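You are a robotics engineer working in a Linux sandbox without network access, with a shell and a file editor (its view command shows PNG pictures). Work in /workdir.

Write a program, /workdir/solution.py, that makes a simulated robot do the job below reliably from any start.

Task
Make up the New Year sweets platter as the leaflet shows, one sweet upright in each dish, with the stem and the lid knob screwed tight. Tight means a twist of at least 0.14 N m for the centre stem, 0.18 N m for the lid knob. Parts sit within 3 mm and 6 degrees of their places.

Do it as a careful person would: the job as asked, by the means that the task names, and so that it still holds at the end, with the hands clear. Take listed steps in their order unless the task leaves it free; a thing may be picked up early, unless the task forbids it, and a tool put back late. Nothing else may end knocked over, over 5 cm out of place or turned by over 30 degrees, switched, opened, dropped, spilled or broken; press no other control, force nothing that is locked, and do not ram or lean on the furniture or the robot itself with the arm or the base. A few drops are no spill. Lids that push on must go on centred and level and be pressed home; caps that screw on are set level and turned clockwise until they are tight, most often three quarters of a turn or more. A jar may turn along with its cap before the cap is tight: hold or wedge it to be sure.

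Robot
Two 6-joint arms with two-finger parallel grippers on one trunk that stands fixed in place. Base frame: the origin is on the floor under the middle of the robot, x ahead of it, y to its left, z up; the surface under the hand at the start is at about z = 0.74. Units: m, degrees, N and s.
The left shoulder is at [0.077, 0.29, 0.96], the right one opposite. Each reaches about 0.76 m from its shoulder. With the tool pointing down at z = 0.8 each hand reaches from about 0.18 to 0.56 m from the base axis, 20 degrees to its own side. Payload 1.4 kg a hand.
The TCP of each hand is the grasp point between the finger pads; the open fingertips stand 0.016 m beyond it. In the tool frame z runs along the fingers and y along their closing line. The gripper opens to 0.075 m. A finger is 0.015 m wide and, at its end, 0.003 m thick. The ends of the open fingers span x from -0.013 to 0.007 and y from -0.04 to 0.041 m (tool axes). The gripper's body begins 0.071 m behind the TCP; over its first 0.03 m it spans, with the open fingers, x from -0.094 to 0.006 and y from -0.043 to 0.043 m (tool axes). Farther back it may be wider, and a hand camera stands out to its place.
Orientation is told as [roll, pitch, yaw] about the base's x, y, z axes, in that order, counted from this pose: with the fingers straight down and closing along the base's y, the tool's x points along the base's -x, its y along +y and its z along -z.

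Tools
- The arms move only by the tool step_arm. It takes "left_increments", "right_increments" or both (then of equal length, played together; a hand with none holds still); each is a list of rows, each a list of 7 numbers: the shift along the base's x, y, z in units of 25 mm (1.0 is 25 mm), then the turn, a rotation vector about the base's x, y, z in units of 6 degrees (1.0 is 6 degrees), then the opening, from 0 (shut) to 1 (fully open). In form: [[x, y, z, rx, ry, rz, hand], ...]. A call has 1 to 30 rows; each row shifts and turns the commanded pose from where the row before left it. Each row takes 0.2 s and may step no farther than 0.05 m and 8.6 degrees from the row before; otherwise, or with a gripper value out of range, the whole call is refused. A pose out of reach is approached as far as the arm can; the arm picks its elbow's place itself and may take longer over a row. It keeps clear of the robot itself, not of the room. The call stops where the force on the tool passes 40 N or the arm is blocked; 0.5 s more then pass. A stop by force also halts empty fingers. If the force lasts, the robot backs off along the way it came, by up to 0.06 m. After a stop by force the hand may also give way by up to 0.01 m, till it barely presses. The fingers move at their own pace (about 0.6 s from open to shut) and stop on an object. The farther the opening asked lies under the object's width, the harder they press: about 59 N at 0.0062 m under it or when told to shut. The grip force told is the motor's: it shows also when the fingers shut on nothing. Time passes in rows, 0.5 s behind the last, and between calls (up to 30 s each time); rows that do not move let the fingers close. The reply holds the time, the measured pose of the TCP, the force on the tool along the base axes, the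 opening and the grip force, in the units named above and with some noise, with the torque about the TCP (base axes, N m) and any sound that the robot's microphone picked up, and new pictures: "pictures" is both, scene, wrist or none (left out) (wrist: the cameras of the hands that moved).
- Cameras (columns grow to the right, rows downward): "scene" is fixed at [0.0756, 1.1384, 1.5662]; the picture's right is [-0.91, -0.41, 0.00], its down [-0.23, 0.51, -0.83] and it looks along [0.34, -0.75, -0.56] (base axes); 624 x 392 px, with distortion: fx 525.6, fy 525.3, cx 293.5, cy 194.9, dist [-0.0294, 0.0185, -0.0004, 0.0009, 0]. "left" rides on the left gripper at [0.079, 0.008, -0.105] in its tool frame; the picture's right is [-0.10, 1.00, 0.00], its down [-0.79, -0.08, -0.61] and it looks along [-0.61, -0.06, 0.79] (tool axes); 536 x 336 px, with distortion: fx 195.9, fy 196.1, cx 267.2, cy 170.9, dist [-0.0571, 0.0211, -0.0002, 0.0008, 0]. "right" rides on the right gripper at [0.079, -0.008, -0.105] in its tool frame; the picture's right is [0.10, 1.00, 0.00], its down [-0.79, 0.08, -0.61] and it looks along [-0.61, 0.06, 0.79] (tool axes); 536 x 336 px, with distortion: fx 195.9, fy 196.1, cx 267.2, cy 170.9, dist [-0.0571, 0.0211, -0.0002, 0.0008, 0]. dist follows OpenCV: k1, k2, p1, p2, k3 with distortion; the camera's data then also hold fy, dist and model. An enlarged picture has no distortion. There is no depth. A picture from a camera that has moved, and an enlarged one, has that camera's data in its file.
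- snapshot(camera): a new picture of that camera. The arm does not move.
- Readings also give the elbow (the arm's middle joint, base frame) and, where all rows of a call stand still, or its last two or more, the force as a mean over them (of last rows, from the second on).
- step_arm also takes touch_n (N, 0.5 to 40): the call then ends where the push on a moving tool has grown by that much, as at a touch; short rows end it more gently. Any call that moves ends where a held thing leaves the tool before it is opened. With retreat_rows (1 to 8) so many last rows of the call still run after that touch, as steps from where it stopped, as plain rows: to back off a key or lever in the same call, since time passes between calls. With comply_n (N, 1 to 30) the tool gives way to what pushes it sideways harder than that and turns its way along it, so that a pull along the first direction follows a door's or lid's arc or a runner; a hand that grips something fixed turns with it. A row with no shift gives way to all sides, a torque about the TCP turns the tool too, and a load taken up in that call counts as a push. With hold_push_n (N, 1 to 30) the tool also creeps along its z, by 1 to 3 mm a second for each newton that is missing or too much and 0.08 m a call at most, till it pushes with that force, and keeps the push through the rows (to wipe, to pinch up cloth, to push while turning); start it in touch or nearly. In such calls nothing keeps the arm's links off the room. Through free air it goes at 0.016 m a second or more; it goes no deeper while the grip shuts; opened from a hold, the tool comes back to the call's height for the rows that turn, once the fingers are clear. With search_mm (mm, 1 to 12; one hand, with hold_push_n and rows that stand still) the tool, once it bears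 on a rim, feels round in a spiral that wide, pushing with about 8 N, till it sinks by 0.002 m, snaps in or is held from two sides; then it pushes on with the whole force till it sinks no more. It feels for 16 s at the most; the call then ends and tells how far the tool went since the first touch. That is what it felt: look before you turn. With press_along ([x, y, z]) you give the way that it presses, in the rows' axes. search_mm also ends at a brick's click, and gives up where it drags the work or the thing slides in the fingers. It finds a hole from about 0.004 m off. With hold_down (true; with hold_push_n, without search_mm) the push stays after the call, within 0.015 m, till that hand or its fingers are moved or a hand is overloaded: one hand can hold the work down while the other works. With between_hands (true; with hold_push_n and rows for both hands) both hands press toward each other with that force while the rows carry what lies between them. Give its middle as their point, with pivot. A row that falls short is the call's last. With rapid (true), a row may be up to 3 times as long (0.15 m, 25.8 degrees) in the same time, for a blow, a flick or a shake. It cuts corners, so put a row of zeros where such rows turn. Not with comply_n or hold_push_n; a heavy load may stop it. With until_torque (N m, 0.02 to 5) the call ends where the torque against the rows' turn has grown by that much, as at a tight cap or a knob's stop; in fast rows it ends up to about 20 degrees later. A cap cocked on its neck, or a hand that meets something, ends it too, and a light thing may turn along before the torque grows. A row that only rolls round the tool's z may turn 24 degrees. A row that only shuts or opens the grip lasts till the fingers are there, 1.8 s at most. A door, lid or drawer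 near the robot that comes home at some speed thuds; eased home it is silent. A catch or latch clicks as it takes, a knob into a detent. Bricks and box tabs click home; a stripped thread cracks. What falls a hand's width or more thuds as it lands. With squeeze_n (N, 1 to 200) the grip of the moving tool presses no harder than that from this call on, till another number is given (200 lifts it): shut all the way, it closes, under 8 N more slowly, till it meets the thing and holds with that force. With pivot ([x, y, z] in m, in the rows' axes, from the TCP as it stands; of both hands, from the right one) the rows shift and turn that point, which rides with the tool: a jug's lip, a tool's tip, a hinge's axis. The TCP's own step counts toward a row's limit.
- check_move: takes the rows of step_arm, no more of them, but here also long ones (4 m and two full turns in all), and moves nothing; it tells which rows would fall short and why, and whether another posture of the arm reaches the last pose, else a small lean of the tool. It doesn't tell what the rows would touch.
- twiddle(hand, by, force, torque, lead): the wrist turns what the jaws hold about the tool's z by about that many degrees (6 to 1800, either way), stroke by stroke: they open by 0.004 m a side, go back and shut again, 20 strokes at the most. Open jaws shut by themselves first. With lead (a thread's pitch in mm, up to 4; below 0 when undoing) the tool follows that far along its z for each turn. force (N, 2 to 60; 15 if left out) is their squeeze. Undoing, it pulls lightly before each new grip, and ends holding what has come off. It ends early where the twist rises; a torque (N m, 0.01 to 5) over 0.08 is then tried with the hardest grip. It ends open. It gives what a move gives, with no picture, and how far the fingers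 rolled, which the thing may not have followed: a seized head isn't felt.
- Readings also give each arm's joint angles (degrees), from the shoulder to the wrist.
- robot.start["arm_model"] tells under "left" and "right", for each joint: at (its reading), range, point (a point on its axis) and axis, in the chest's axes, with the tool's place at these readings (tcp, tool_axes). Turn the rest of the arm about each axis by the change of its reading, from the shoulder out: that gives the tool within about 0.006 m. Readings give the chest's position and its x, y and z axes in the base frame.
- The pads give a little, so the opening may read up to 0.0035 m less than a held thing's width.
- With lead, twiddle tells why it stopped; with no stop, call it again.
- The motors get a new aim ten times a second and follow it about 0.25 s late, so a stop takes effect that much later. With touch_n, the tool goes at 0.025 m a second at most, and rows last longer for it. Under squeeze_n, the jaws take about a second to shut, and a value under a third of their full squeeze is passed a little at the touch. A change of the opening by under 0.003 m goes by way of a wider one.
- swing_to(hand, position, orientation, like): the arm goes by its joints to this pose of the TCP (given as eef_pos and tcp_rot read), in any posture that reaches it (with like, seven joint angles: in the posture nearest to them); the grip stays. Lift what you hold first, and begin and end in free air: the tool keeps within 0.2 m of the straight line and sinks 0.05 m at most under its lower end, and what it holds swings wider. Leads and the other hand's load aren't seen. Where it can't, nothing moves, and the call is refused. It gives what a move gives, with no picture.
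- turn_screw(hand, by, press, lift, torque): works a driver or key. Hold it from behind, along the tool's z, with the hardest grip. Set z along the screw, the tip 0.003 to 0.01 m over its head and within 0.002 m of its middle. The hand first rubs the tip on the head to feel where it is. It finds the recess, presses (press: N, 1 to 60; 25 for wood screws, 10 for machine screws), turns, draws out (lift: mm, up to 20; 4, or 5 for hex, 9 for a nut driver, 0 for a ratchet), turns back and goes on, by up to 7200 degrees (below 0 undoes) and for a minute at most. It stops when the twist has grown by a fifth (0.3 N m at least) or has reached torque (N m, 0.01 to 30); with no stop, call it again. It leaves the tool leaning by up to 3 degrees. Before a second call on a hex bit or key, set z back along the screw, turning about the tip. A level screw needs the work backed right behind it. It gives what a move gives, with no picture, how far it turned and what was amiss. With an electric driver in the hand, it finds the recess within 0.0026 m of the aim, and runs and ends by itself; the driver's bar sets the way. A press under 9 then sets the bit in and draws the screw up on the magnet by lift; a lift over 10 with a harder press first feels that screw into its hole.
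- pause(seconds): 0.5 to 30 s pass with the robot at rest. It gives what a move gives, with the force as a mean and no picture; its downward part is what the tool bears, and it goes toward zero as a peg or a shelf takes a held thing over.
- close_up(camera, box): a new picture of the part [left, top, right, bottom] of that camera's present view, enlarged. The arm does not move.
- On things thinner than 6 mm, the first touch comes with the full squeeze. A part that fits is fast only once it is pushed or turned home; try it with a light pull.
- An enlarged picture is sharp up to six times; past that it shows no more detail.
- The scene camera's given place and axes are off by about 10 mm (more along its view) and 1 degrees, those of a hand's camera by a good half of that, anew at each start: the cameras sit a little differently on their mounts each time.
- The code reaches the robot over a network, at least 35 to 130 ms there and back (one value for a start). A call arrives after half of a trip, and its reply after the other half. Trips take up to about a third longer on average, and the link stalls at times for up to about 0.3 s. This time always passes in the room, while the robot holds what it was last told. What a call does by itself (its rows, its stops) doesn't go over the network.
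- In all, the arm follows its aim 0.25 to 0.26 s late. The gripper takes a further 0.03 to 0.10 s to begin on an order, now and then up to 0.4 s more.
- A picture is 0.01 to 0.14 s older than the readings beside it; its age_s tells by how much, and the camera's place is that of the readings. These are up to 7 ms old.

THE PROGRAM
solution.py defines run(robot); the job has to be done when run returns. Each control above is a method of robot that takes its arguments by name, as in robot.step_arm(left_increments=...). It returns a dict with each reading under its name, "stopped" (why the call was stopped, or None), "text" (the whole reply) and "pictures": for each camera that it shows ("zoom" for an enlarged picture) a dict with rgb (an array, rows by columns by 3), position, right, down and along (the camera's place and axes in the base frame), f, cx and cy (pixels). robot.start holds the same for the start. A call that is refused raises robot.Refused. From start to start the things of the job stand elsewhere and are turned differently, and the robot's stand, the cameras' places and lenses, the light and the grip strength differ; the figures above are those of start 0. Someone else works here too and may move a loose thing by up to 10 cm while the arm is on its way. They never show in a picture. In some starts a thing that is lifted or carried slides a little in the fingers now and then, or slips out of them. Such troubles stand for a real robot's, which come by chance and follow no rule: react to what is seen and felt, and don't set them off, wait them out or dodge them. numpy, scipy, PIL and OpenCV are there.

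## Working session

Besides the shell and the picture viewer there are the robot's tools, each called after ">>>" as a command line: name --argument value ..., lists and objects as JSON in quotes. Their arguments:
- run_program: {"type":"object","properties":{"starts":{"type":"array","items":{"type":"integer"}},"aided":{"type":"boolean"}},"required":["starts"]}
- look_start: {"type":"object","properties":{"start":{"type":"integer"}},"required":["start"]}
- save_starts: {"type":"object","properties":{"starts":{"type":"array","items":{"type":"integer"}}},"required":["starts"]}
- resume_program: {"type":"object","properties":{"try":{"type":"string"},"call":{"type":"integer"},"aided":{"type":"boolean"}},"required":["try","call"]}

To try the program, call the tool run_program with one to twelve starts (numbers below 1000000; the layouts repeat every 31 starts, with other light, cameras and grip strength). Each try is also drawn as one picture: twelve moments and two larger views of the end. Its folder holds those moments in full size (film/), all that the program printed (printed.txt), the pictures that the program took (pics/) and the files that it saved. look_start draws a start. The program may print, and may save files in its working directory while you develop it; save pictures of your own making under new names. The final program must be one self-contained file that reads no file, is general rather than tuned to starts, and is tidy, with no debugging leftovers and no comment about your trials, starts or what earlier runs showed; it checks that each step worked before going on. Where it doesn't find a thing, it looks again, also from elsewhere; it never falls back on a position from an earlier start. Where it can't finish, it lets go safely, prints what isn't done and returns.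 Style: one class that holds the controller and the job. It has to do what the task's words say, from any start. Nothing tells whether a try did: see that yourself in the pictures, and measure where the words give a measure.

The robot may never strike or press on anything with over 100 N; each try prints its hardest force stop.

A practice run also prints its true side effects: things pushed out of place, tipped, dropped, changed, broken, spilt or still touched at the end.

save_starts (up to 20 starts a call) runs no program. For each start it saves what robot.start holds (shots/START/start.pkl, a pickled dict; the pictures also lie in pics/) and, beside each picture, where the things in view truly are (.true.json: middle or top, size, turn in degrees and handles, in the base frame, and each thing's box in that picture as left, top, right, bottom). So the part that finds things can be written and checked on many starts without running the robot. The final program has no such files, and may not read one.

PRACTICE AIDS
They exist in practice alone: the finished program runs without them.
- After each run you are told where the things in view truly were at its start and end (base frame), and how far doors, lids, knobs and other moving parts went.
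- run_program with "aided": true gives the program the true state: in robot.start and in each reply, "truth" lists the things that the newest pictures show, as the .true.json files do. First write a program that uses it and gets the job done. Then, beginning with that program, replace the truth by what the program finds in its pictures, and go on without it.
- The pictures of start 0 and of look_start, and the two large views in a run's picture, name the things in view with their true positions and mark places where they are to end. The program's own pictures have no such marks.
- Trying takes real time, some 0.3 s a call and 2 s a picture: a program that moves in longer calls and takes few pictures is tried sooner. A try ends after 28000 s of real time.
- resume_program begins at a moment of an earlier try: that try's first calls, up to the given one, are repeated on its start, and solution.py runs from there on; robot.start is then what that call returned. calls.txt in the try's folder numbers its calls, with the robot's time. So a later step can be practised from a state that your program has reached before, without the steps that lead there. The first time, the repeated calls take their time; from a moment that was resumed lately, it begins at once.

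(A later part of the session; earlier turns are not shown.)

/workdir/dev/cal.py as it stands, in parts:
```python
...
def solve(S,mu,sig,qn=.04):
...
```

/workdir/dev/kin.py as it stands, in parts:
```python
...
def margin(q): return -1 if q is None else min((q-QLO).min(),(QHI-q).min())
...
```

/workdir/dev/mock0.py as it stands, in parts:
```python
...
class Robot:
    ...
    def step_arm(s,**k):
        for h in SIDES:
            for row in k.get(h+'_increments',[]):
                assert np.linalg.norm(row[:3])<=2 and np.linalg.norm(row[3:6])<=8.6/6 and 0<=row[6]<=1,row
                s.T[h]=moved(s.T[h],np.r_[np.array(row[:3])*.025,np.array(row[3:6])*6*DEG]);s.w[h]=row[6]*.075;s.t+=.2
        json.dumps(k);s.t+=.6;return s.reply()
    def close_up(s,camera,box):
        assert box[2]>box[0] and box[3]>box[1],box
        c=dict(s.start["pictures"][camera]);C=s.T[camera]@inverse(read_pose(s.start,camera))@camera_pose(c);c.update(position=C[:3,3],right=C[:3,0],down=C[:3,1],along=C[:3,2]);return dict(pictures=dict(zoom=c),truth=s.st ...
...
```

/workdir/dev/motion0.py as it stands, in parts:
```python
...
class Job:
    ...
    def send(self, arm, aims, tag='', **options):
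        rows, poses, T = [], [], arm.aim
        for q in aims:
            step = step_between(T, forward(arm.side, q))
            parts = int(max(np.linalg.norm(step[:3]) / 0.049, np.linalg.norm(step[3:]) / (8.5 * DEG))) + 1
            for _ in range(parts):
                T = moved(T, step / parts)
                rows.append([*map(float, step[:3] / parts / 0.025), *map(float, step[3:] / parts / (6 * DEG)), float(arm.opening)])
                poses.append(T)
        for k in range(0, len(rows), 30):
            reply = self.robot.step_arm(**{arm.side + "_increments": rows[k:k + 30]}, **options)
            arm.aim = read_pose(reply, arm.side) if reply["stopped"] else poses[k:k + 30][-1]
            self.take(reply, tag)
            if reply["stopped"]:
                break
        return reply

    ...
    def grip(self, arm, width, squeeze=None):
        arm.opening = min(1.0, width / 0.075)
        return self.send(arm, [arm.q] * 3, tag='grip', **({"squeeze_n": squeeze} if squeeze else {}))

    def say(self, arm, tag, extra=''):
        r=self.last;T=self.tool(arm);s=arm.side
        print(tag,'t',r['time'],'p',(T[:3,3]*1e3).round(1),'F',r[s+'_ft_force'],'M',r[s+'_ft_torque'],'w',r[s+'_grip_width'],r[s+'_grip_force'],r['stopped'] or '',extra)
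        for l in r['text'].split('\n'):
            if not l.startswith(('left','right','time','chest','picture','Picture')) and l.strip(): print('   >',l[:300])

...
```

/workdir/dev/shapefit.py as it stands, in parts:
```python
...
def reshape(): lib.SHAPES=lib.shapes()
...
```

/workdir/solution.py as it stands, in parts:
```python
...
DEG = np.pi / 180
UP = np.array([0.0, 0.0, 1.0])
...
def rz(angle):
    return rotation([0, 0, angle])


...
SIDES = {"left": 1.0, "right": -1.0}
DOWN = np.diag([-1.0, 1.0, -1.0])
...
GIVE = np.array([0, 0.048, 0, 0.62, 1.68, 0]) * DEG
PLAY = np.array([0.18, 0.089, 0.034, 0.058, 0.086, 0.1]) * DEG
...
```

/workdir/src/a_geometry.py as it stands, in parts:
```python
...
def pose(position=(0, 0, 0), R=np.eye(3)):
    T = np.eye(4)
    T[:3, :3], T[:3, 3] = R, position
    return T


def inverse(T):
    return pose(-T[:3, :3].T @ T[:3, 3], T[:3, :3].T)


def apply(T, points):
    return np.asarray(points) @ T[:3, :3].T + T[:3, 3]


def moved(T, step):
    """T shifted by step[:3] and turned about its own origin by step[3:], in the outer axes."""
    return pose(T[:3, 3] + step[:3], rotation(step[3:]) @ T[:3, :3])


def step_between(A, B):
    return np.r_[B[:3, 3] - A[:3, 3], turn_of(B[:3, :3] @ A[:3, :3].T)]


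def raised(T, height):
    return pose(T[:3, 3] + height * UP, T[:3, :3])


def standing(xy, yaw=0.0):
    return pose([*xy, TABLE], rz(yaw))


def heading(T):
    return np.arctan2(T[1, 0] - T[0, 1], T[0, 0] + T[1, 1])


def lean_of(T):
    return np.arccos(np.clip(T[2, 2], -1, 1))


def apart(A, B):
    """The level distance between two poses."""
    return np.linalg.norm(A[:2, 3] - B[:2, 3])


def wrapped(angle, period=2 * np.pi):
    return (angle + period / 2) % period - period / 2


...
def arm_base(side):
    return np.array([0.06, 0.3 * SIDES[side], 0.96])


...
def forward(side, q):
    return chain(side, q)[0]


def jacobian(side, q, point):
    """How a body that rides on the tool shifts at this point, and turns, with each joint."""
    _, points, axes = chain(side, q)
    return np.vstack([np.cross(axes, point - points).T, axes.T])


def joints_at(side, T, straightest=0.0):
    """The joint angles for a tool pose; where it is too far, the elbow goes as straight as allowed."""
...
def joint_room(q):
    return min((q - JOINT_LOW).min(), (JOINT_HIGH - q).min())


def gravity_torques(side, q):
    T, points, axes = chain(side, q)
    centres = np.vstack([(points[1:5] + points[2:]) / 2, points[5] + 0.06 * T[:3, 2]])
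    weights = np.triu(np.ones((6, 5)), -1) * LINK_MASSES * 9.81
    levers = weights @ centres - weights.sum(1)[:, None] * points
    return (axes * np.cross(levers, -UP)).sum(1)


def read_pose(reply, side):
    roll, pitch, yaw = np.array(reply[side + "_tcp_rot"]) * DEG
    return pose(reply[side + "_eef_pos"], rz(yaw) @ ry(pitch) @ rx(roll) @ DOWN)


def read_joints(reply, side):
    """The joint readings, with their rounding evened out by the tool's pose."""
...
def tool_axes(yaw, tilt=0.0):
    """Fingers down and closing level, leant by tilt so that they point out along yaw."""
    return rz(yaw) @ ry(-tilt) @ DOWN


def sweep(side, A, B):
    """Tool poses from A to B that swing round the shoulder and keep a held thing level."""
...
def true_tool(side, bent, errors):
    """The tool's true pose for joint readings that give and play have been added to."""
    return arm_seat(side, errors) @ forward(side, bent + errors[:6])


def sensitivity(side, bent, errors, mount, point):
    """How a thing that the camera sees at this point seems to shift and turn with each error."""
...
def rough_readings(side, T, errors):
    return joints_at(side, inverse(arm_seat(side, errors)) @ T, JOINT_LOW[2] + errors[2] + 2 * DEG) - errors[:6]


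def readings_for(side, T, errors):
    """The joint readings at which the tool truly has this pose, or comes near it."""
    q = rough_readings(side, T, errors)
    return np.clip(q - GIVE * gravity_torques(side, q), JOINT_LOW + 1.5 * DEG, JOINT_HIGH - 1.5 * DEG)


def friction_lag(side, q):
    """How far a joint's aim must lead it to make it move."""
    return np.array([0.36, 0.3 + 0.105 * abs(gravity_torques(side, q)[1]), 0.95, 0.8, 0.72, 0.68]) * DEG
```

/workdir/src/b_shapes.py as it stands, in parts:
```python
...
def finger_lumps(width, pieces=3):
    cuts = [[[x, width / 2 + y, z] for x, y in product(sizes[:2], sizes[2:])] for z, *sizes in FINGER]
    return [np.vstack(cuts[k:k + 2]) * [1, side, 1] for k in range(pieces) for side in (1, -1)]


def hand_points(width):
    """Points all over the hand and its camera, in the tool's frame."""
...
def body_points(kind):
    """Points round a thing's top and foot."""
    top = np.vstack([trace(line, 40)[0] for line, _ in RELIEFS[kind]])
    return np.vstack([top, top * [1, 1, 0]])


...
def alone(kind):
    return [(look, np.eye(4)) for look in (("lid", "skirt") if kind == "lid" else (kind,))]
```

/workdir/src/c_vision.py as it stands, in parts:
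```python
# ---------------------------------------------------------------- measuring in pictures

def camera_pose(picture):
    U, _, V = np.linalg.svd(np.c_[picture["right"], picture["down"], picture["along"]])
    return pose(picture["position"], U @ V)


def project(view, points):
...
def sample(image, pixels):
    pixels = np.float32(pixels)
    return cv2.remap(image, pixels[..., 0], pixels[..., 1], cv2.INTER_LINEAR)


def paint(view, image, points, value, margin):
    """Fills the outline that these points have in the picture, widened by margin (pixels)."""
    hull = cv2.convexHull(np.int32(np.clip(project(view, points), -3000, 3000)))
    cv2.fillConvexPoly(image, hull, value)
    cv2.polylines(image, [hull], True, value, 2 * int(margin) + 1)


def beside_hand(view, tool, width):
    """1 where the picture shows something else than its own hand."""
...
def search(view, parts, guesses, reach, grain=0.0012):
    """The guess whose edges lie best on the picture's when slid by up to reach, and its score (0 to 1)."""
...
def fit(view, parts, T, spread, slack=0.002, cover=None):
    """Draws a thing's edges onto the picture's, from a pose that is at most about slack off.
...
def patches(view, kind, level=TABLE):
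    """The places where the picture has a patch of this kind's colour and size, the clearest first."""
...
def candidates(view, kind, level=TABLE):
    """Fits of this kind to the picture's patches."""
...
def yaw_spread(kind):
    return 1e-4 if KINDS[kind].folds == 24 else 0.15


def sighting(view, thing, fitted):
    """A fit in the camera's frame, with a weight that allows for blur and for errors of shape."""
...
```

```bash
cd /workdir && cat > src/d_plan.py <<'E'
# ---------------------------------------------------------------- room, grasps and seats

CELL, MAP_CORNER, MAP_SIZE = 0.002, np.array([0.0, -0.9]), np.array([500, 900])


def cells(points):
    return np.int32(np.clip(np.round((points[..., :2] - MAP_CORNER) / CELL), 0, MAP_SIZE - 1))


def height_map(things, margin):
    """The height of what stands on each cell of the table, with everything widened by margin."""
    lines = []
    for thing in things:
        if lean_of(thing.T) < 20 * DEG:
            lines += [(apply(thing.T, line), width) for line, width in RELIEFS[thing.kind]]
        else:
            points = apply(thing.T, body_points(thing.kind))
            hull = points[cv2.convexHull(cells(points), returnPoints=False)[:, 0]]
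            lines.append((np.c_[hull[:, :2], np.full(len(hull), points[:, 2].max())], 0))
    ground = np.full(MAP_SIZE, TABLE, np.float32)
    for line, width in sorted(lines, key=lambda item: item[0][:, 2].max()):
        corners, top = [cells(line)[:, ::-1].copy()], float(line[:, 2].max())
        if not width:
            cv2.fillPoly(ground, corners, top)
        cv2.polylines(ground, corners, True, top, max(1, round((width + 2 * margin) / CELL)))
    return ground


def leaflet_room(platter):
    """Heights that keep the hands off the leaflet, which leans back behind the platter."""
    x, y = np.indices(MAP_SIZE) * CELL + (MAP_CORNER - platter[:2, 3])[:, None, None]
    return np.float32(TABLE + np.clip((x - 0.145) * 1.7, 0, 0.3) * (np.abs(y) < 0.225))


def clearance(ground, points):
    return (points[..., 2] - ground[tuple(np.moveaxis(cells(points), -1, 0))]).min()


def distance_to_track(points, a, b):
    along = np.clip((points[..., :2] - a) @ (b - a) / max((b - a) @ (b - a), 1e-9), 0, 1)
    return np.linalg.norm(points[..., :2] - a - along[..., None] * (b - a), axis=-1)


def pinches(places, tip_height, width, gaps, squeeze, tilts=(-10, 0, 10, 20, 30, 38, 45, 50)):
    """Grasps in a thing's frame at places (x, y, heading, drawback). The fingers close level, across the
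    heading, end tip_height over the thing's foot, and stand open by gaps to take it and to let it go."""
    hands = [hand_points(width + gap) for gap in gaps]
    return [SimpleNamespace(
        tool=pose([x, y, tip_height + 0.008 * (np.cos(tilt) + max(np.sin(tilt), -np.sin(tilt) / 2))],
                  tool_axes(yaw, tilt)) @ pose([0.003, 0, -0.008]),
        width=width, openings=width + np.array(gaps), hands=hands, squeeze=squeeze,
        drawback=drawback + abs(tilt - 15 * DEG))
        for (x, y, yaw, drawback), tilt in product(places, np.array(tilts) * DEG)]


def grasps():
    arc = [(*(rz(a) @ [DISH_ARC - DISH_WALL / 2, 0, 0] - [DISH_MIDDLE, 0, 0])[:2], a + turn, 2 * abs(a))
           for a in np.array([0, -13, 13]) * DEG for turn in (np.pi / 2, -np.pi / 2)]
    sides = [(*(rz(s * 30 * DEG) @ [0.072, -s * (DISH_GAP + DISH_WALL / 2), 0] - [DISH_MIDDLE, 0, 0])[:2],
              s * 30 * DEG + turn, 0.3) for s in (1, -1) for turn in (0, np.pi)]
    rim = [(*rz(a)[:2, 0] * 0.1149, a + turn, 0) for a in (-10 * DEG, 10 * DEG) for turn in (np.pi / 2, -np.pi / 2)]
    dish, middle = pinches(arc + sides, 0.0125, 0.0036, (0.024, 0.01), 30), [(0, 0, 0, 0)]
    return dict(platter=pinches(rim, 0.008, 0.0098, (0.022, 0.016), 30, (0, 10, 20, 30)), cream=dish, green=dish,
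                jelly=pinches(middle, 0.021, 0.043, (0.024, 0.01), 10),
                ingot=pinches(middle, 0.011, 0.032, (0.024, 0.009), 10)
                + pinches([(0, 0, np.pi / 2, 0.8)], 0.012, 0.047, (0.022, 0.007), 10),
                stem=pinches(middle, 0.017, 0.0235, (0.026, 0.018), 25),
                knob=pinches(middle, 0.004, 0.027, (0.024, 0.016), 25),
                lid=pinches(middle, LID_TOP + 0.0025, 0.0285, (0.024, 0.016), 40))


GRASPS = grasps()


def seats():
    """The leaflet's places in the platter's frame. A thing is guided from entry above its seat
    and comes to rest at rest above it."""
    def seat(kind, T, entry=0.0, rest=0.0):
        return SimpleNamespace(kind=kind, T=T, entry=entry, rest=rest, thing=None)

    found = [seat("stem", pose(HUB_TOP * UP), STUD_LENGTH, THREAD_LENGTH),
             seat("lid", pose(RIM_TOP * UP), BOSS_TOP - LID_TOP + STUD_LENGTH),
             seat("knob", pose((RIM_TOP + BOSS_TOP) * UP), STUD_LENGTH, THREAD_LENGTH)]
    for k in range(6):
        bay = pose(FLOOR * UP, rz(k * 60 * DEG)) @ pose([DISH_MIDDLE, 0, 0])
        found += [seat(DISHES[k % 2], bay, RIB_TOP - FLOOR),
                  seat(SWEETS[k % 2], bay @ pose([0.002, 0, 0.002], rz(np.pi / 2)))]
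    return found


E
cat > src/e_job.py <<'E'
# ---------------------------------------------------------------- the job

ORDER = ("stem", "cream", "green", "jelly", "ingot", "lid", "knob")
TWISTS = dict(stem=0.22, knob=0.27)
HOVER = 0.05
PLATTER_HANDY = np.array([0.41, 0.03])
STIFFNESS = np.array([80, 80, 80, 10, 10, 10])
# For the left hand: x, y, height over the table, yaw, tilt. The right hand mirrors them.
PARKING = (0.25, 0.335, 0.22, 10, 10)
LOOKOUTS = [(0.30, 0.14, 0.23, -10, 10), (0.42, 0.08, 0.16, -75, 10), (0.44, 0.12, 0.16, 20, 25),
            (0.45, 0.22, 0.18, -30, 40), (0.48, 0.33, 0.20, 15, 35), (0.34, 0.34, 0.20, 55, 15),
            (0.46, 0.30, 0.15, -70, 0), (0.30, 0.30, 0.16, -15, -5)]
LEAST_MATCH = dict(platter=0.4, cream=0.5, green=0.5, jelly=0.5, ingot=0.35, stem=0.35, lid=0.35, knob=0.35)


class Job:
    """Raises RuntimeError for a mishap that another try may mend, LookupError where none can."""

    def __init__(self, robot):
        self.robot, self.arms, self.seats = robot, {}, seats()
        for side in SIDES:
            T = read_pose(robot.start, side)
            self.arms[side] = SimpleNamespace(
                side=side, aim=T, q=read_joints(robot.start, side), play=np.zeros(6), boost=np.full((6, 2), 1.4),
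                opening=0.075, width=0.075, thing=None, held=None, grasp=None, parked=False,
                errors=ERROR_MEANS.copy(), expected=ERROR_MEANS.copy(), doubt=np.diag(ERROR_SPREADS ** 2),
                mount=inverse(T) @ camera_pose(robot.start["pictures"][side]))
        self.things = [SimpleNamespace(number=number, kind=kind, T=None, lost=True, seated=None, done=False, tries=0)
                       for number, kind in enumerate(k for k in KINDS for _ in range(KINDS[k].count))]
        self.platter, self.table, self.room = self.things[0], None, np.full(MAP_SIZE, TABLE, np.float32)
        self.note(robot.start)

    # ------------------------------------------------------------ moving an arm

    def note(self, reply):
        for side, arm in self.arms.items():
            q = read_joints(reply, side)
            arm.play = np.clip(arm.play - (q - arm.q), -PLAY, PLAY)
            arm.q, arm.width = q, reply[side + "_grip_width"]

    def bent(self, arm, q):
        return q + arm.play + GIVE * gravity_torques(arm.side, q)

    def tool(self, arm):
        return true_tool(arm.side, self.bent(arm, arm.q), arm.errors)

    def send(self, arm, aims, may_stop=False, **options):
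        """Gives the arm these joint aims in turn. Tells why it stopped, if it may and did."""
        rows, poses = [], [arm.aim]
        for q in aims:
            step = step_between(poses[-1], forward(arm.side, q))
            parts = int(max(np.linalg.norm(step[:3]) / 0.049, np.linalg.norm(step[3:]) / (8.5 * DEG))) + 1
            for _ in range(parts):
                poses.append(moved(poses[-1], step / parts))
                rows.append([*(step / parts / np.repeat([0.025, 6 * DEG], 3)).tolist(), float(arm.opening / 0.075)])
        for k in range(0, len(rows), 30):
            reply = self.robot.step_arm(**{arm.side + "_increments": rows[k:k + 30]}, **options)
            self.note(reply)
            arm.aim = read_pose(reply, arm.side) if reply["stopped"] else poses[min(k + 30, len(rows))]
            if reply["stopped"] and not may_stop:
                raise RuntimeError(reply["stopped"])
            if reply["stopped"]:
                return reply["stopped"]

    def leading(self, arm, path):
        """Aims that lead the joints along a path by as much as their friction holds them back."""
        return [q + friction_lag(arm.side, q) * np.clip((q - before) * len(path) / (0.25 * DEG), -1, 1)
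                for before, q in zip([arm.q] + path, path)]

    def follow(self, arm, path, free=True):
        """Takes the joints along a path. What a move through free air misses is made up for in later ones."""
        aims = self.leading(arm, path)
        self.send(arm, aims + [aims[-1]] * 2 + [path[-1]])
        miss = step_between(arm.aim, forward(arm.side, arm.q))
        if free and np.linalg.norm(miss[:3]) < 0.012:
            arm.aim = moved(arm.aim, 0.35 * miss)

    def glide(self, arm, T, pace=0.012, free=True):
        start = self.tool(arm)
        step = step_between(start, T)
        count = int(max(np.linalg.norm(step[:3]) / pace, np.linalg.norm(step[3:]) / (6 * DEG))) + 1
        self.follow(arm, [readings_for(arm.side, moved(start, step * (k + 1) / count), arm.errors)
                          for k in range(count)], free)

    def travel(self, arm, T):
        """Goes to T, as low as the hand and its load can pass over everything, with the other arm out of the way."""
        for other in self.arms.values():
            if other is not arm and not other.parked:
                self.park(other)
        self.cross(arm, T)
        arm.parked = False

    def cross(self, arm, T):
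        points = hand_points(max(arm.opening, arm.width))
        if arm.thing:
            points = np.vstack([points, apply(arm.held, body_points(arm.thing.kind))])
        start, ground = self.tool(arm), self.ground(0.02)
        way = sweep(arm.side, start, T)
        level = max(P[2, 3] + 0.02 - clearance(ground, apply(P, points)) for P in way)
        way = [raised(P, max(0, level - P[2, 3])) for P in way]
        up, down = (np.arange(0.015, P[2, 3] - Q[2, 3], 0.02) for P, Q in ((way[0], start), (way[-1], T)))
        way = [raised(start, h) for h in up] + way + [raised(T, h) for h in down[::-1]] + [T]
        self.follow(arm, [readings_for(arm.side, P, arm.errors) for P in way])

    def posture(self, arm, x, y, height, yaw, tilt):
        s = SIDES[arm.side]
        return pose([x, s * y, TABLE + height], tool_axes(s * yaw * DEG, tilt * DEG))

    def park(self, arm):
        self.cross(arm, self.posture(arm, *PARKING))
        arm.parked = True

    def grip(self, arm, opening, squeeze=None):
        self.send(arm, [arm.q])
        arm.opening = opening
        row = [0.0] * 6 + [float(opening / 0.075)]
        self.note(self.robot.step_arm(**{arm.side + "_increments": [row, row]}, **({"squeeze_n": squeeze} if squeeze else {})))

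    def joint_rates(self, arm, point):
        return jacobian(arm.side, arm.q + arm.errors[:6], point - arm.errors[12:15])

    def trim(self, arm, point, goal, within, landing=False):
        """Brings a point of the tool over goal by small kicks of the wrist, which stick least.
        For a landing it allows for the arc on which the shoulder will then lower the point."""
        for _ in range(10):
            here = apply(self.tool(arm), point)
            J = self.joint_rates(arm, here)
            miss = (goal - here)[:2] - landing * J[:2, 1] / J[2, 1] * (goal - here)[2]
            if np.linalg.norm(miss) < within:
                return
            change, before = np.r_[0, 0, 0, np.linalg.solve(J[:2, 3:5], miss), 0], arm.q
            change *= np.abs(change) * np.linalg.norm(J[:2], axis=0) > within / 2
            change, way = np.clip(change, -1.5 * DEG, 1.5 * DEG), (np.arange(6), np.int32(change > 0))
            kick = np.sign(change) * arm.boost[way] * friction_lag(arm.side, arm.q) + 2.5 * change
            self.send(arm, [arm.q + kick, arm.q + change])
            share = (arm.q - before) * change / np.maximum(change ** 2, 1e-12)
            arm.boost[way] = np.clip(arm.boost[way] + (change != 0) * np.clip(0.3 * (0.9 - share), -0.3, 0.25), 0.8, 2.6)

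    def sink(self, arm, point, z):
        """Lowers a point of the tool to z, or onto what lies between, by the shoulder alone."""
        here, shoulder = apply(self.tool(arm), point), np.eye(6)[1]
        turn, lag = (z - here[2]) / self.joint_rates(arm, here)[2, 1], friction_lag(arm.side, arm.q)
        self.send(arm, [arm.q + shoulder * (lag + turn * share) for share in (0.2, 0.4, 0.6, 0.8, 1, 1)])

    def wrist_path(self, arm, poses):
        """Joint angles that turn the tool through these poses while the shoulder and the elbow stand still."""
        q, path, joints = arm.q.copy(), [], [0, 3, 4, 5]
        weight = 1 / np.array([0.0003, 0.0003, 0.003, 1.5 * DEG, 1.5 * DEG, DEG])
        for T in poses:
            for _ in range(3):
                now = true_tool(arm.side, q + GIVE * gravity_torques(arm.side, q), arm.errors)
                J = jacobian(arm.side, q + arm.errors[:6], now[:3, 3] - arm.errors[12:15])[:, joints]
                q[joints] += np.linalg.lstsq(J * weight[:, None], step_between(now, T) * weight, rcond=None)[0]
            path.append(q.copy())
        return path

    # ------------------------------------------------------------ seeing

    def resting(self, but=None):
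        held = [arm.thing for arm in self.arms.values()]
        return [t for t in self.things if not t.lost and not any(t is h for h in held + [but])]

    def ground(self, margin, but=None):
        return np.maximum(self.room, height_map(self.resting(but), margin))

    def set_camera(self, view):
        view.tool = true_tool(view.arm.side, view.bent, view.arm.errors)
        view.T = view.tool @ moved(view.arm.mount, view.arm.errors[6:12])

    def view_of(self, arm, picture):
        view = SimpleNamespace(
            arm=arm, image=cv2.GaussianBlur(np.float32(picture["rgb"]), (0, 0), 0.6),
            bent=self.bent(arm, joints_at(arm.side, camera_pose(picture) @ inverse(arm.mount))),
            focal=np.array([picture["f"], picture.get("fy", picture["f"])]), centre=np.array([picture["cx"], picture["cy"]]),
            dist=np.array(picture.get("dist", np.zeros(5)), float))
        self.set_camera(view)
        view.free = beside_hand(view, view.tool, arm.width)
        return view

    def look(self, arm, around=None):
        """A picture from the arm's camera: the whole of it, or enlarged round these points."""
        if around is None:
            return self.view_of(arm, self.robot.snapshot(camera=arm.side)["pictures"][arm.side])
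        whole = self.view_of(arm, self.robot.start["pictures"][arm.side])
        whole.T = self.tool(arm) @ moved(arm.mount, arm.errors[6:12])
        pixels, size = project(whole, around), np.array(whole.image.shape[1::-1])
        box = np.r_[np.clip(pixels.min(0) - 12, 0, size - 60), np.clip(pixels.max(0) + 12, 60, size)]
        return self.view_of(arm, self.robot.close_up(camera=arm.side, box=box.astype(int).tolist())["pictures"]["zoom"])

    def parts(self, thing):
        dishes = [(t.kind, t.seated) for t in self.things if t.kind in DISHES and t.done]
        return alone(thing.kind) + (dishes if thing is self.platter else [])

    def cover(self, view, but):
        """For each pixel, the height of the top of the other things that lie there."""
        bodies = [apply(t.T, body_points(t.kind)) for t in self.resting(but) if t.kind not in ("platter", "lid")]
        if view.arm.thing and view.arm.thing is not but and view.arm.thing.kind != "lid":
            bodies.append(apply(view.tool @ view.arm.held, body_points(view.arm.thing.kind)))
        cover = np.zeros(view.image.shape[:2], np.float32)
        for points in sorted(bodies, key=lambda p: p[:, 2].max()):
            if ((points - view.T[:3, 3]) @ view.T[:3, 2]).min() > 0.03:
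                paint(view, cover, points, float(points[:, 2].max()), 1)
        return cover

    def measure(self, view, thing, T, spread, reach, turns=(0,)):
        """The fit of a thing within about reach of T, or None if the picture doesn't show it there."""
        parts = self.parts(thing)
        if sample(view.free, project(view, apply(T, body_points(thing.kind)))[None]).mean() < 0.25:
            return None
        cover = self.cover(view, thing)
        best = fit(view, parts, T, spread, 0.003, cover)
        if best.match < 0.8:
            slid, _ = search(view, parts, [moved(T, np.r_[0, 0, 0, 0, 0, a]) for a in turns], reach)
            best = max(best, fit(view, parts, slid, spread, 0.002, cover), key=lambda f: f.match)
        return best if best.match > LEAST_MATCH[thing.kind] and best.shown > 0.25 else None

    def sightings(self, view, reach, farthest):
        """Sightings of the things that stand on the table itself."""
        self.set_camera(view)
        found = []
        for thing in self.resting():
            if thing.T[2, 3] == TABLE and np.linalg.norm(thing.T[:3, 3] - view.T[:3, 3]) < farthest:
                lean = 0.001 if thing.kind in SMALL else 0.02
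                turns = np.array([0, -10, 10]) * DEG if KINDS[thing.kind].folds < 24 else (0,)
                fitted = self.measure(view, thing, thing.T, [0.006] * 3 + [lean, lean, yaw_spread(thing.kind)], reach, turns)
                found += [sighting(view, thing, fitted)] if fitted else []
        return found

    def adjust(self, sightings, keep):
        """Solves for the arms' errors and the places of the things on the table that suit these sightings best."""
        slots = {side: np.arange(17) + 17 * k for k, side in enumerate(self.arms)}
        things = {s.thing.number: s.thing for s in sightings}
        slots.update({number: np.arange(3) + 34 + 3 * k for k, number in enumerate(things)})
        for tolerance in (1e4, 300, 30, 12, 12):
            H, b = np.eye(34 + 3 * len(things)) * 10, np.zeros(34 + 3 * len(things))
            for side, arm in self.arms.items():
                H[np.ix_(slots[side], slots[side])] = np.linalg.inv(arm.doubt)
                b[slots[side]] = np.linalg.solve(arm.doubt, arm.expected - arm.errors)
            for s in sightings:
                self.set_camera(s.view)
                arm, seen, axes = s.view.arm, s.view.T @ s.T, np.kron(np.eye(2), s.view.T[:3, :3])
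                miss, weight = step_between(seen, s.thing.T), axes @ s.weight @ axes.T
                weight /= 1 + miss @ weight @ miss / tolerance
                J = np.hstack([sensitivity(arm.side, s.view.bent, arm.errors, arm.mount, seen[:3, 3]), -np.eye(6)[:, [0, 1, 5]]])
                at = np.r_[slots[arm.side], slots[s.thing.number]]
                H[np.ix_(at, at)] += J.T @ weight @ J
                b[at] += J.T @ weight @ miss
            step = np.linalg.solve(H, b)
            for side, arm in self.arms.items():
                arm.errors = arm.errors + step[slots[side]]
            for number, thing in things.items():
                x, y, yaw = step[slots[number]]
                thing.T = standing(thing.T[:2, 3] + [x, y], heading(thing.T) + yaw * (KINDS[thing.kind].folds < 24))
        for side, arm in self.arms.items() if keep else ():
            arm.expected, arm.doubt = arm.errors, np.linalg.inv(H)[np.ix_(slots[side], slots[side])]
        for thing in self.things:
            thing.T = thing.T if thing.seated is None else self.platter.T @ thing.seated

    def refresh(self, view, reach=0.012):
        """Updates what this picture shows of the things on the table and of the arm's errors. Tells what was seen."""
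        view.arm.doubt = view.arm.doubt + np.diag(ERROR_DRIFTS ** 2)
        found = self.sightings(view, reach, 0.36)
        self.adjust(found, keep=True)
        self.set_camera(view)
        return {s.thing.number for s in found}

    def check_fingers(self, arm):
        """Finds the camera's seat on the hand from the outline of the open fingers."""
        view = self.look(arm, apply(self.tool(arm), np.vstack(finger_lumps(0.075, 2))))
        view.free = np.pad(np.ones(np.subtract(view.free.shape, 4), np.float32), 2)
        fingers = alone("fingers")
        guesses = [pose(view.tool[:3, 3] + d * view.T[:3, 2], view.tool[:3, :3]) for d in (-0.012, 0, 0.012)]
        fitted = max((fit(view, fingers, T, [0.008] * 3 + [0.012] * 3, 0.007) for T in guesses), key=lambda f: f.match)
        if fitted.match > 0.5:
            J = sensitivity(arm.side, view.bent, arm.errors, arm.mount, fitted.T[:3, 3]) * (np.arange(17) // 6 == 1)
            noise = np.linalg.inv(fitted.information + np.eye(6)) + np.diag(np.square([0.0005] * 3 + [0.01] * 3))
            gain = arm.doubt @ J.T @ np.linalg.inv(J @ arm.doubt @ J.T + noise)
            arm.expected = arm.errors = arm.errors + gain @ step_between(fitted.T, view.tool)
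            arm.doubt = arm.doubt - gain @ J @ arm.doubt

    def platter_in(self, view, near, reach):
        """The platter's fit, from a guess that may be well off, also in height."""
        parts = self.parts(self.platter)
        guesses = [moved(near, np.array([0, 0, z, 0, 0, a * DEG])) for z in (-0.02, 0, 0.02) for a in (-15, 0, 15)]
        T, _ = search(view, parts, guesses, reach, 0.003)
        for slack in (0.008, 0.003):
            fitted = fit(view, parts, T, [0.02] * 3 + [0.08, 0.08, 0.2], slack)
            T = fitted.T
        return fitted if fitted.match > 0.5 and fitted.shown > 0.35 else None

    def survey(self):
        """Looks the table over with both hands, which also tells their errors."""
        views = []
        for arm in self.arms.values():
            for k, lookout in enumerate(LOOKOUTS):
                self.travel(arm, self.posture(arm, *lookout))
                if k in (0, 5):
                    self.check_fingers(arm)
                views.append(self.look(arm))
        self.make_out(views)
        self.room = leaflet_room(self.platter.T)
        for thing in self.things:
            self.find(thing)
        feet = np.vstack([apply(t.T, body_points(t.kind)) for t in self.things])
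        self.table = cv2.convexHull(np.float32(feet[:, :2]))

    def make_out(self, views):
        """Finds the platter in the views, then by its help the rest, and from all of it the arms' errors."""
        found = []
        for view in views:
            self.set_camera(view)
            fits = [self.platter_in(view, pose(place), 0.05) for place in patches(view, "platter")[:1]]
            found += [(view, f) for f in fits if f and abs(heading(f.T)) < 30 * DEG]
        if not found:
            raise LookupError("no platter in sight")
        self.platter.T, self.platter.lost = standing(np.median([f.T[:2, 3] for _, f in found], axis=0)), False
        self.adjust([sighting(view, self.platter, f) for view, f in found], keep=False)
        seen = []
        for view in views:
            self.set_camera(view)
            seen += [(kind, f) for kind in ORDER for f in candidates(view, kind) if f.shown > 0.5]
        votes = [sum(max(0, g.match - 0.3) ** 2 for other, g in seen if other == kind and apart(f.T, g.T) < 0.015)
                 + 0.1 * f.match for kind, f in seen]
        for k in np.argsort(votes)[::-1]:
            kind, f = seen[k]
            missing = [t for t in self.things if t.kind == kind and t.lost]
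            if missing and votes[k] > 0.2 and all(apart(f.T, t.T) > 0.6 * (KINDS[kind].radius + KINDS[t.kind].radius)
                                                  for t in self.resting()):
                missing[0].T, missing[0].lost = standing(f.T[:2, 3], heading(f.T)), False
        for reach, keep in ((0.012, False), (0.004, True)):
            self.adjust([s for view in views for s in self.sightings(view, reach, 0.5)], keep)

    def lookouts(self, near):
        """Arms and poses to look from: first round this place, if there is one, then all over the table."""
        arms = list(self.arms.values())
        if near is not None:
            arms.sort(key=lambda arm: apart(near, pose(arm_base(arm.side))) + 0.08 * arm.parked)
            x, y = near[:2, 3] - arm_base(arms[0].side)[:2]
            for back, height, turn in ((0.06, 0.14, 0), (0.03, 0.16, 50), (0.03, 0.16, -50), (0.14, 0.2, 0)):
                swing, out = np.arctan2(y, x), np.clip(np.hypot(x, y) - back, 0.2, 0.5)
                place = arm_base(arms[0].side)[:2] + out * rz(swing)[:2, 0]
                yield arms[0], pose([*place, TABLE + height], tool_axes(swing + turn * DEG, (out - 0.2) * 100 * DEG))
        for arm, lookout in product(arms, LOOKOUTS):
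            yield arm, self.posture(arm, *lookout)

    def find(self, thing):
        """Looks for a thing, if it is lost, from one place after another."""
        for arm, T in self.lookouts(thing.T) if thing.lost else ():
            arm.opening = arm.opening if arm.thing else 0.075
            self.travel(arm, T)
            view = self.look(arm)
            self.refresh(view)
            if self.recognise(view, thing):
                return
        if thing.lost:
            raise LookupError(f"a {KINDS[thing.kind].name} is not to be found")

    def recognise(self, view, thing):
        if thing is self.platter:
            fits = [f for f in [self.platter_in(view, thing.T, 0.12)] if f]
        else:
            peers = [t for t in self.resting() if (t.kind in SMALL) == (thing.kind in SMALL) and t is not self.platter]
            fits = [f for f in candidates(view, thing.kind) if f.match > LEAST_MATCH[thing.kind] + 0.1 and f.shown > 0.5
                    and all(apart(f.T, t.T) > 0.022 for t in peers)]
        if fits:
            T = max(fits, key=lambda f: f.match).T
            aloft = thing is not self.platter and apart(T, self.platter.T) < PLATTER_RADIUS
            thing.T, thing.lost = raised(standing(T[:2, 3], heading(T)), aloft * (FLOOR + 0.002)), False
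        return not thing.lost

    def lose(self, thing, why):
        thing.lost = True
        raise RuntimeError(f"the {KINDS[thing.kind].name} {why}")

    # ------------------------------------------------------------ planning

    def strain(self, arm, T, hand, ground, rise=HOVER):
        """How awkward it is to come down to this tool pose; inf if it is out of reach or the hand won't fit."""
        room, elbow = np.inf, np.inf
        for P in (T, raised(T, rise)):
            q = rough_readings(arm.side, P, arm.errors)
            room, elbow = min(room, joint_room(q)), min(elbow, q[2])
            if room < 4 * DEG:
                return np.inf
        if clearance(ground, apply(T, hand)) < 0.001:
            return np.inf
        return max(0, 55 - elbow / DEG) / 25 + max(0, 15 - room / DEG) / 10

    def stances(self, kind, T, ground, leaving, among=None):
        """For each arm and grasp that can take a thing at T (or leave it there): the strain, and T turned to suit."""
        folds, found = KINDS[kind].folds, {}
        turned = [T @ pose(R=rz(2 * np.pi * k / folds)) for k in range(folds)]
        rise = 0.085 if kind == "lid" and leaving else HOVER
        for side, number in product(self.arms, range(len(GRASPS[kind]))) if among is None else among:
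            grasp = GRASPS[kind][number]
            if apart(T, pose(arm_base(side))) < 0.85:
                strains = [self.strain(self.arms[side], P @ grasp.tool, grasp.hands[leaving], ground, rise)
                           + 0.1 * abs(wrapped(heading(P @ grasp.tool @ pose(R=DOWN)) - bearing(side, P))) for P in turned]
                if min(strains) < np.inf:
                    found[side, number] = min(strains) + grasp.drawback / 2, turned[np.argmin(strains)]
        return found

    def joined(self, thing, takes, leaves, seat=None):
        """The easiest move that takes a thing in one of these ways and leaves it in one of those, if there is any."""
        moves = [SimpleNamespace(strain=takes[key][0] + leaves[key][0], arm=self.arms[key[0]], thing=thing, seat=seat,
                                 grasp=GRASPS[thing.kind][key[1]], source=takes[key][1], goal=leaves[key][1])
                 for key in takes if key in leaves]
        return min(moves, key=lambda move: move.strain, default=None)

    def free_spots(self, thing, near, ground):
        """Well-spread places for a thing where the table is known to be and to be bare, the nearest first."""
        radius, spots = KINDS[thing.kind].radius, []
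        bare = cv2.distanceTransform(np.uint8(ground < TABLE + 0.001), cv2.DIST_L2, 5) * CELL
        grid = np.mgrid[0.24:0.62:0.015, -0.5:0.55:0.015].reshape(2, -1).T
        for xy in grid[np.argsort(np.linalg.norm(grid - near, axis=1))]:
            if (bare[tuple(cells(xy))] > radius + 0.015 and cv2.pointPolygonTest(self.table, tuple(xy), True) > 0.6 * radius
                    and all(np.linalg.norm(xy - other) > 0.05 for other in spots)):
                spots.append(xy)
        return spots[:14]

    def next_move(self, things):
        """The next move of one of these things: onto a seat or, where no grasp does that, to a spot on the way."""
        kind = things[0].kind
        astray = [t for t in things if apart(t.T, self.platter.T) < PLATTER_RADIUS + KINDS[kind].radius / 2][:1]
        things, ground = astray or things, self.ground(0.002, *astray)
        takes = [self.stances(kind, t.T, self.ground(0.003, t), False) for t in things]
        free = [seat for seat in self.seats if seat.kind == kind and not seat.thing]
        leaves = [self.stances(kind, self.platter.T @ seat.T, ground, True) for seat in free]
        direct = [[m for m in (self.joined(t, take, leave, seat) for t, take in zip(things, takes)) if m]
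                  for seat, leave in zip(free, leaves)]
        if any(direct):
            return min(min(filter(None, direct), key=len), key=lambda move: move.strain)
        best = np.inf, None
        for thing, take in zip(things, takes):
            ground = self.ground(0.005, thing)
            turns = {1: range(0, 360, 20), 2: range(0, 180, 30)}.get(KINDS[kind].folds, [0])
            for xy, yaw in product(self.free_spots(thing, self.platter.T[:2, 3] - [0.08, 0], ground) if take else (), turns):
                spot = standing(xy, yaw * DEG)
                there = self.joined(thing, take, self.stances(kind, spot, ground, True, take))
                for leave in leaves if there else ():
                    onward = self.joined(thing, self.stances(kind, spot, ground, False, leave), leave)
                    if onward and there.strain + onward.strain < best[0]:
                        best = there.strain + onward.strain, there
        return best[1]

    # ------------------------------------------------------------ handling

    def pick(self, move):
        """Looks at the thing from just above it and shuts the fingers on it."""
        arm, thing, grasp = move.arm, move.thing, move.grasp
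        before, stance = thing.T, inverse(thing.T) @ move.source @ grasp.tool
        arm.opening = grasp.openings[0]
        self.travel(arm, raised(before @ stance, HOVER))
        self.look_after(self.look(arm), thing)
        if np.abs(step_between(before, thing.T) / np.repeat([0.012, 12 * DEG], 3)).max() > 1:
            raise RuntimeError(f"the {KINDS[thing.kind].name} has been moved")
        stance, pad = thing.T @ stance, np.array([0, 0, 0.012])
        self.glide(arm, raised(stance, 0.02))
        self.trim(arm, pad, apply(stance, pad), 0.0015)
        for pace in (0.007, 0.002, 0.002):
            self.glide(arm, stance, pace)
            miss = step_between(stance, self.tool(arm))
            if abs(miss[2]) < 0.002:
                break
        if abs(miss[2]) > 0.004:
            raise RuntimeError(f"the fingers don't get down to the {KINDS[thing.kind].name}")
        self.trim(arm, pad, apply(stance, pad), 0.002)
        self.grip(arm, 0, grasp.squeeze)
        if not -0.0028 < arm.width - grasp.width < 0.0035:
            raise RuntimeError(f"the fingers missed the {KINDS[thing.kind].name}")
        off = apply(inverse(stance), self.tool(arm)[:3, 3]) * [1, 0, 1]
        arm.thing, arm.grasp, arm.held = thing, grasp, inverse(stance @ pose(off)) @ thing.T

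    def look_after(self, view, thing):
        """Updates a thing's pose from a picture that ought to show it."""
        seen = self.refresh(view)
        if thing.T[2, 3] != TABLE:
            lean = 0.04 if thing.kind in SMALL else 0.1
            fitted = self.measure(view, thing, thing.T, [0.004, 0.004, 0.001 if thing.kind in SMALL else 0.004,
                                                         lean, lean, yaw_spread(thing.kind)], 0.012)
            if fitted:
                thing.T, seen = fitted.T, {thing.number}
        if thing.number not in seen:
            self.lose(thing, "is not where it was")

    def check_hold(self, arm, view):
        """Measures how the thing sits in the fingers."""
        thing, T = arm.thing, view.tool @ arm.held
        spread = [0.002, 0.002, 0.0007, 0.02, 0.02] if thing.kind in SMALL else [0.003, 0.003, 0.002, 0.05, 0.05]
        fitted = self.measure(view, thing, T, spread + [yaw_spread(thing.kind) / 3], 0.008)
        if fitted:
            arm.held = inverse(view.tool) @ fitted.T

    def carry(self, move):
        arm, thing, seat = move.arm, move.thing, move.seat
        self.pick(move)
        arm.held = arm.held @ inverse(thing.T) @ thing.T @ pose(R=rz(wrapped(heading(move.source) - heading(thing.T) + np.pi / KINDS[thing.kind].folds, 2 * np.pi / KINDS[thing.kind].folds) * 0))
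E
```

```text
(no output)
```

```bash
cd /workdir; ls; wc -l src/*
```

```text
dev
old
pics
runs
shots
solution.py
src
start0
tmp
  240 src/a_geometry.py
  184 src/b_shapes.py
  182 src/c_vision.py
   90 src/d_plan.py
  497 src/e_job.py
 1193 total
```

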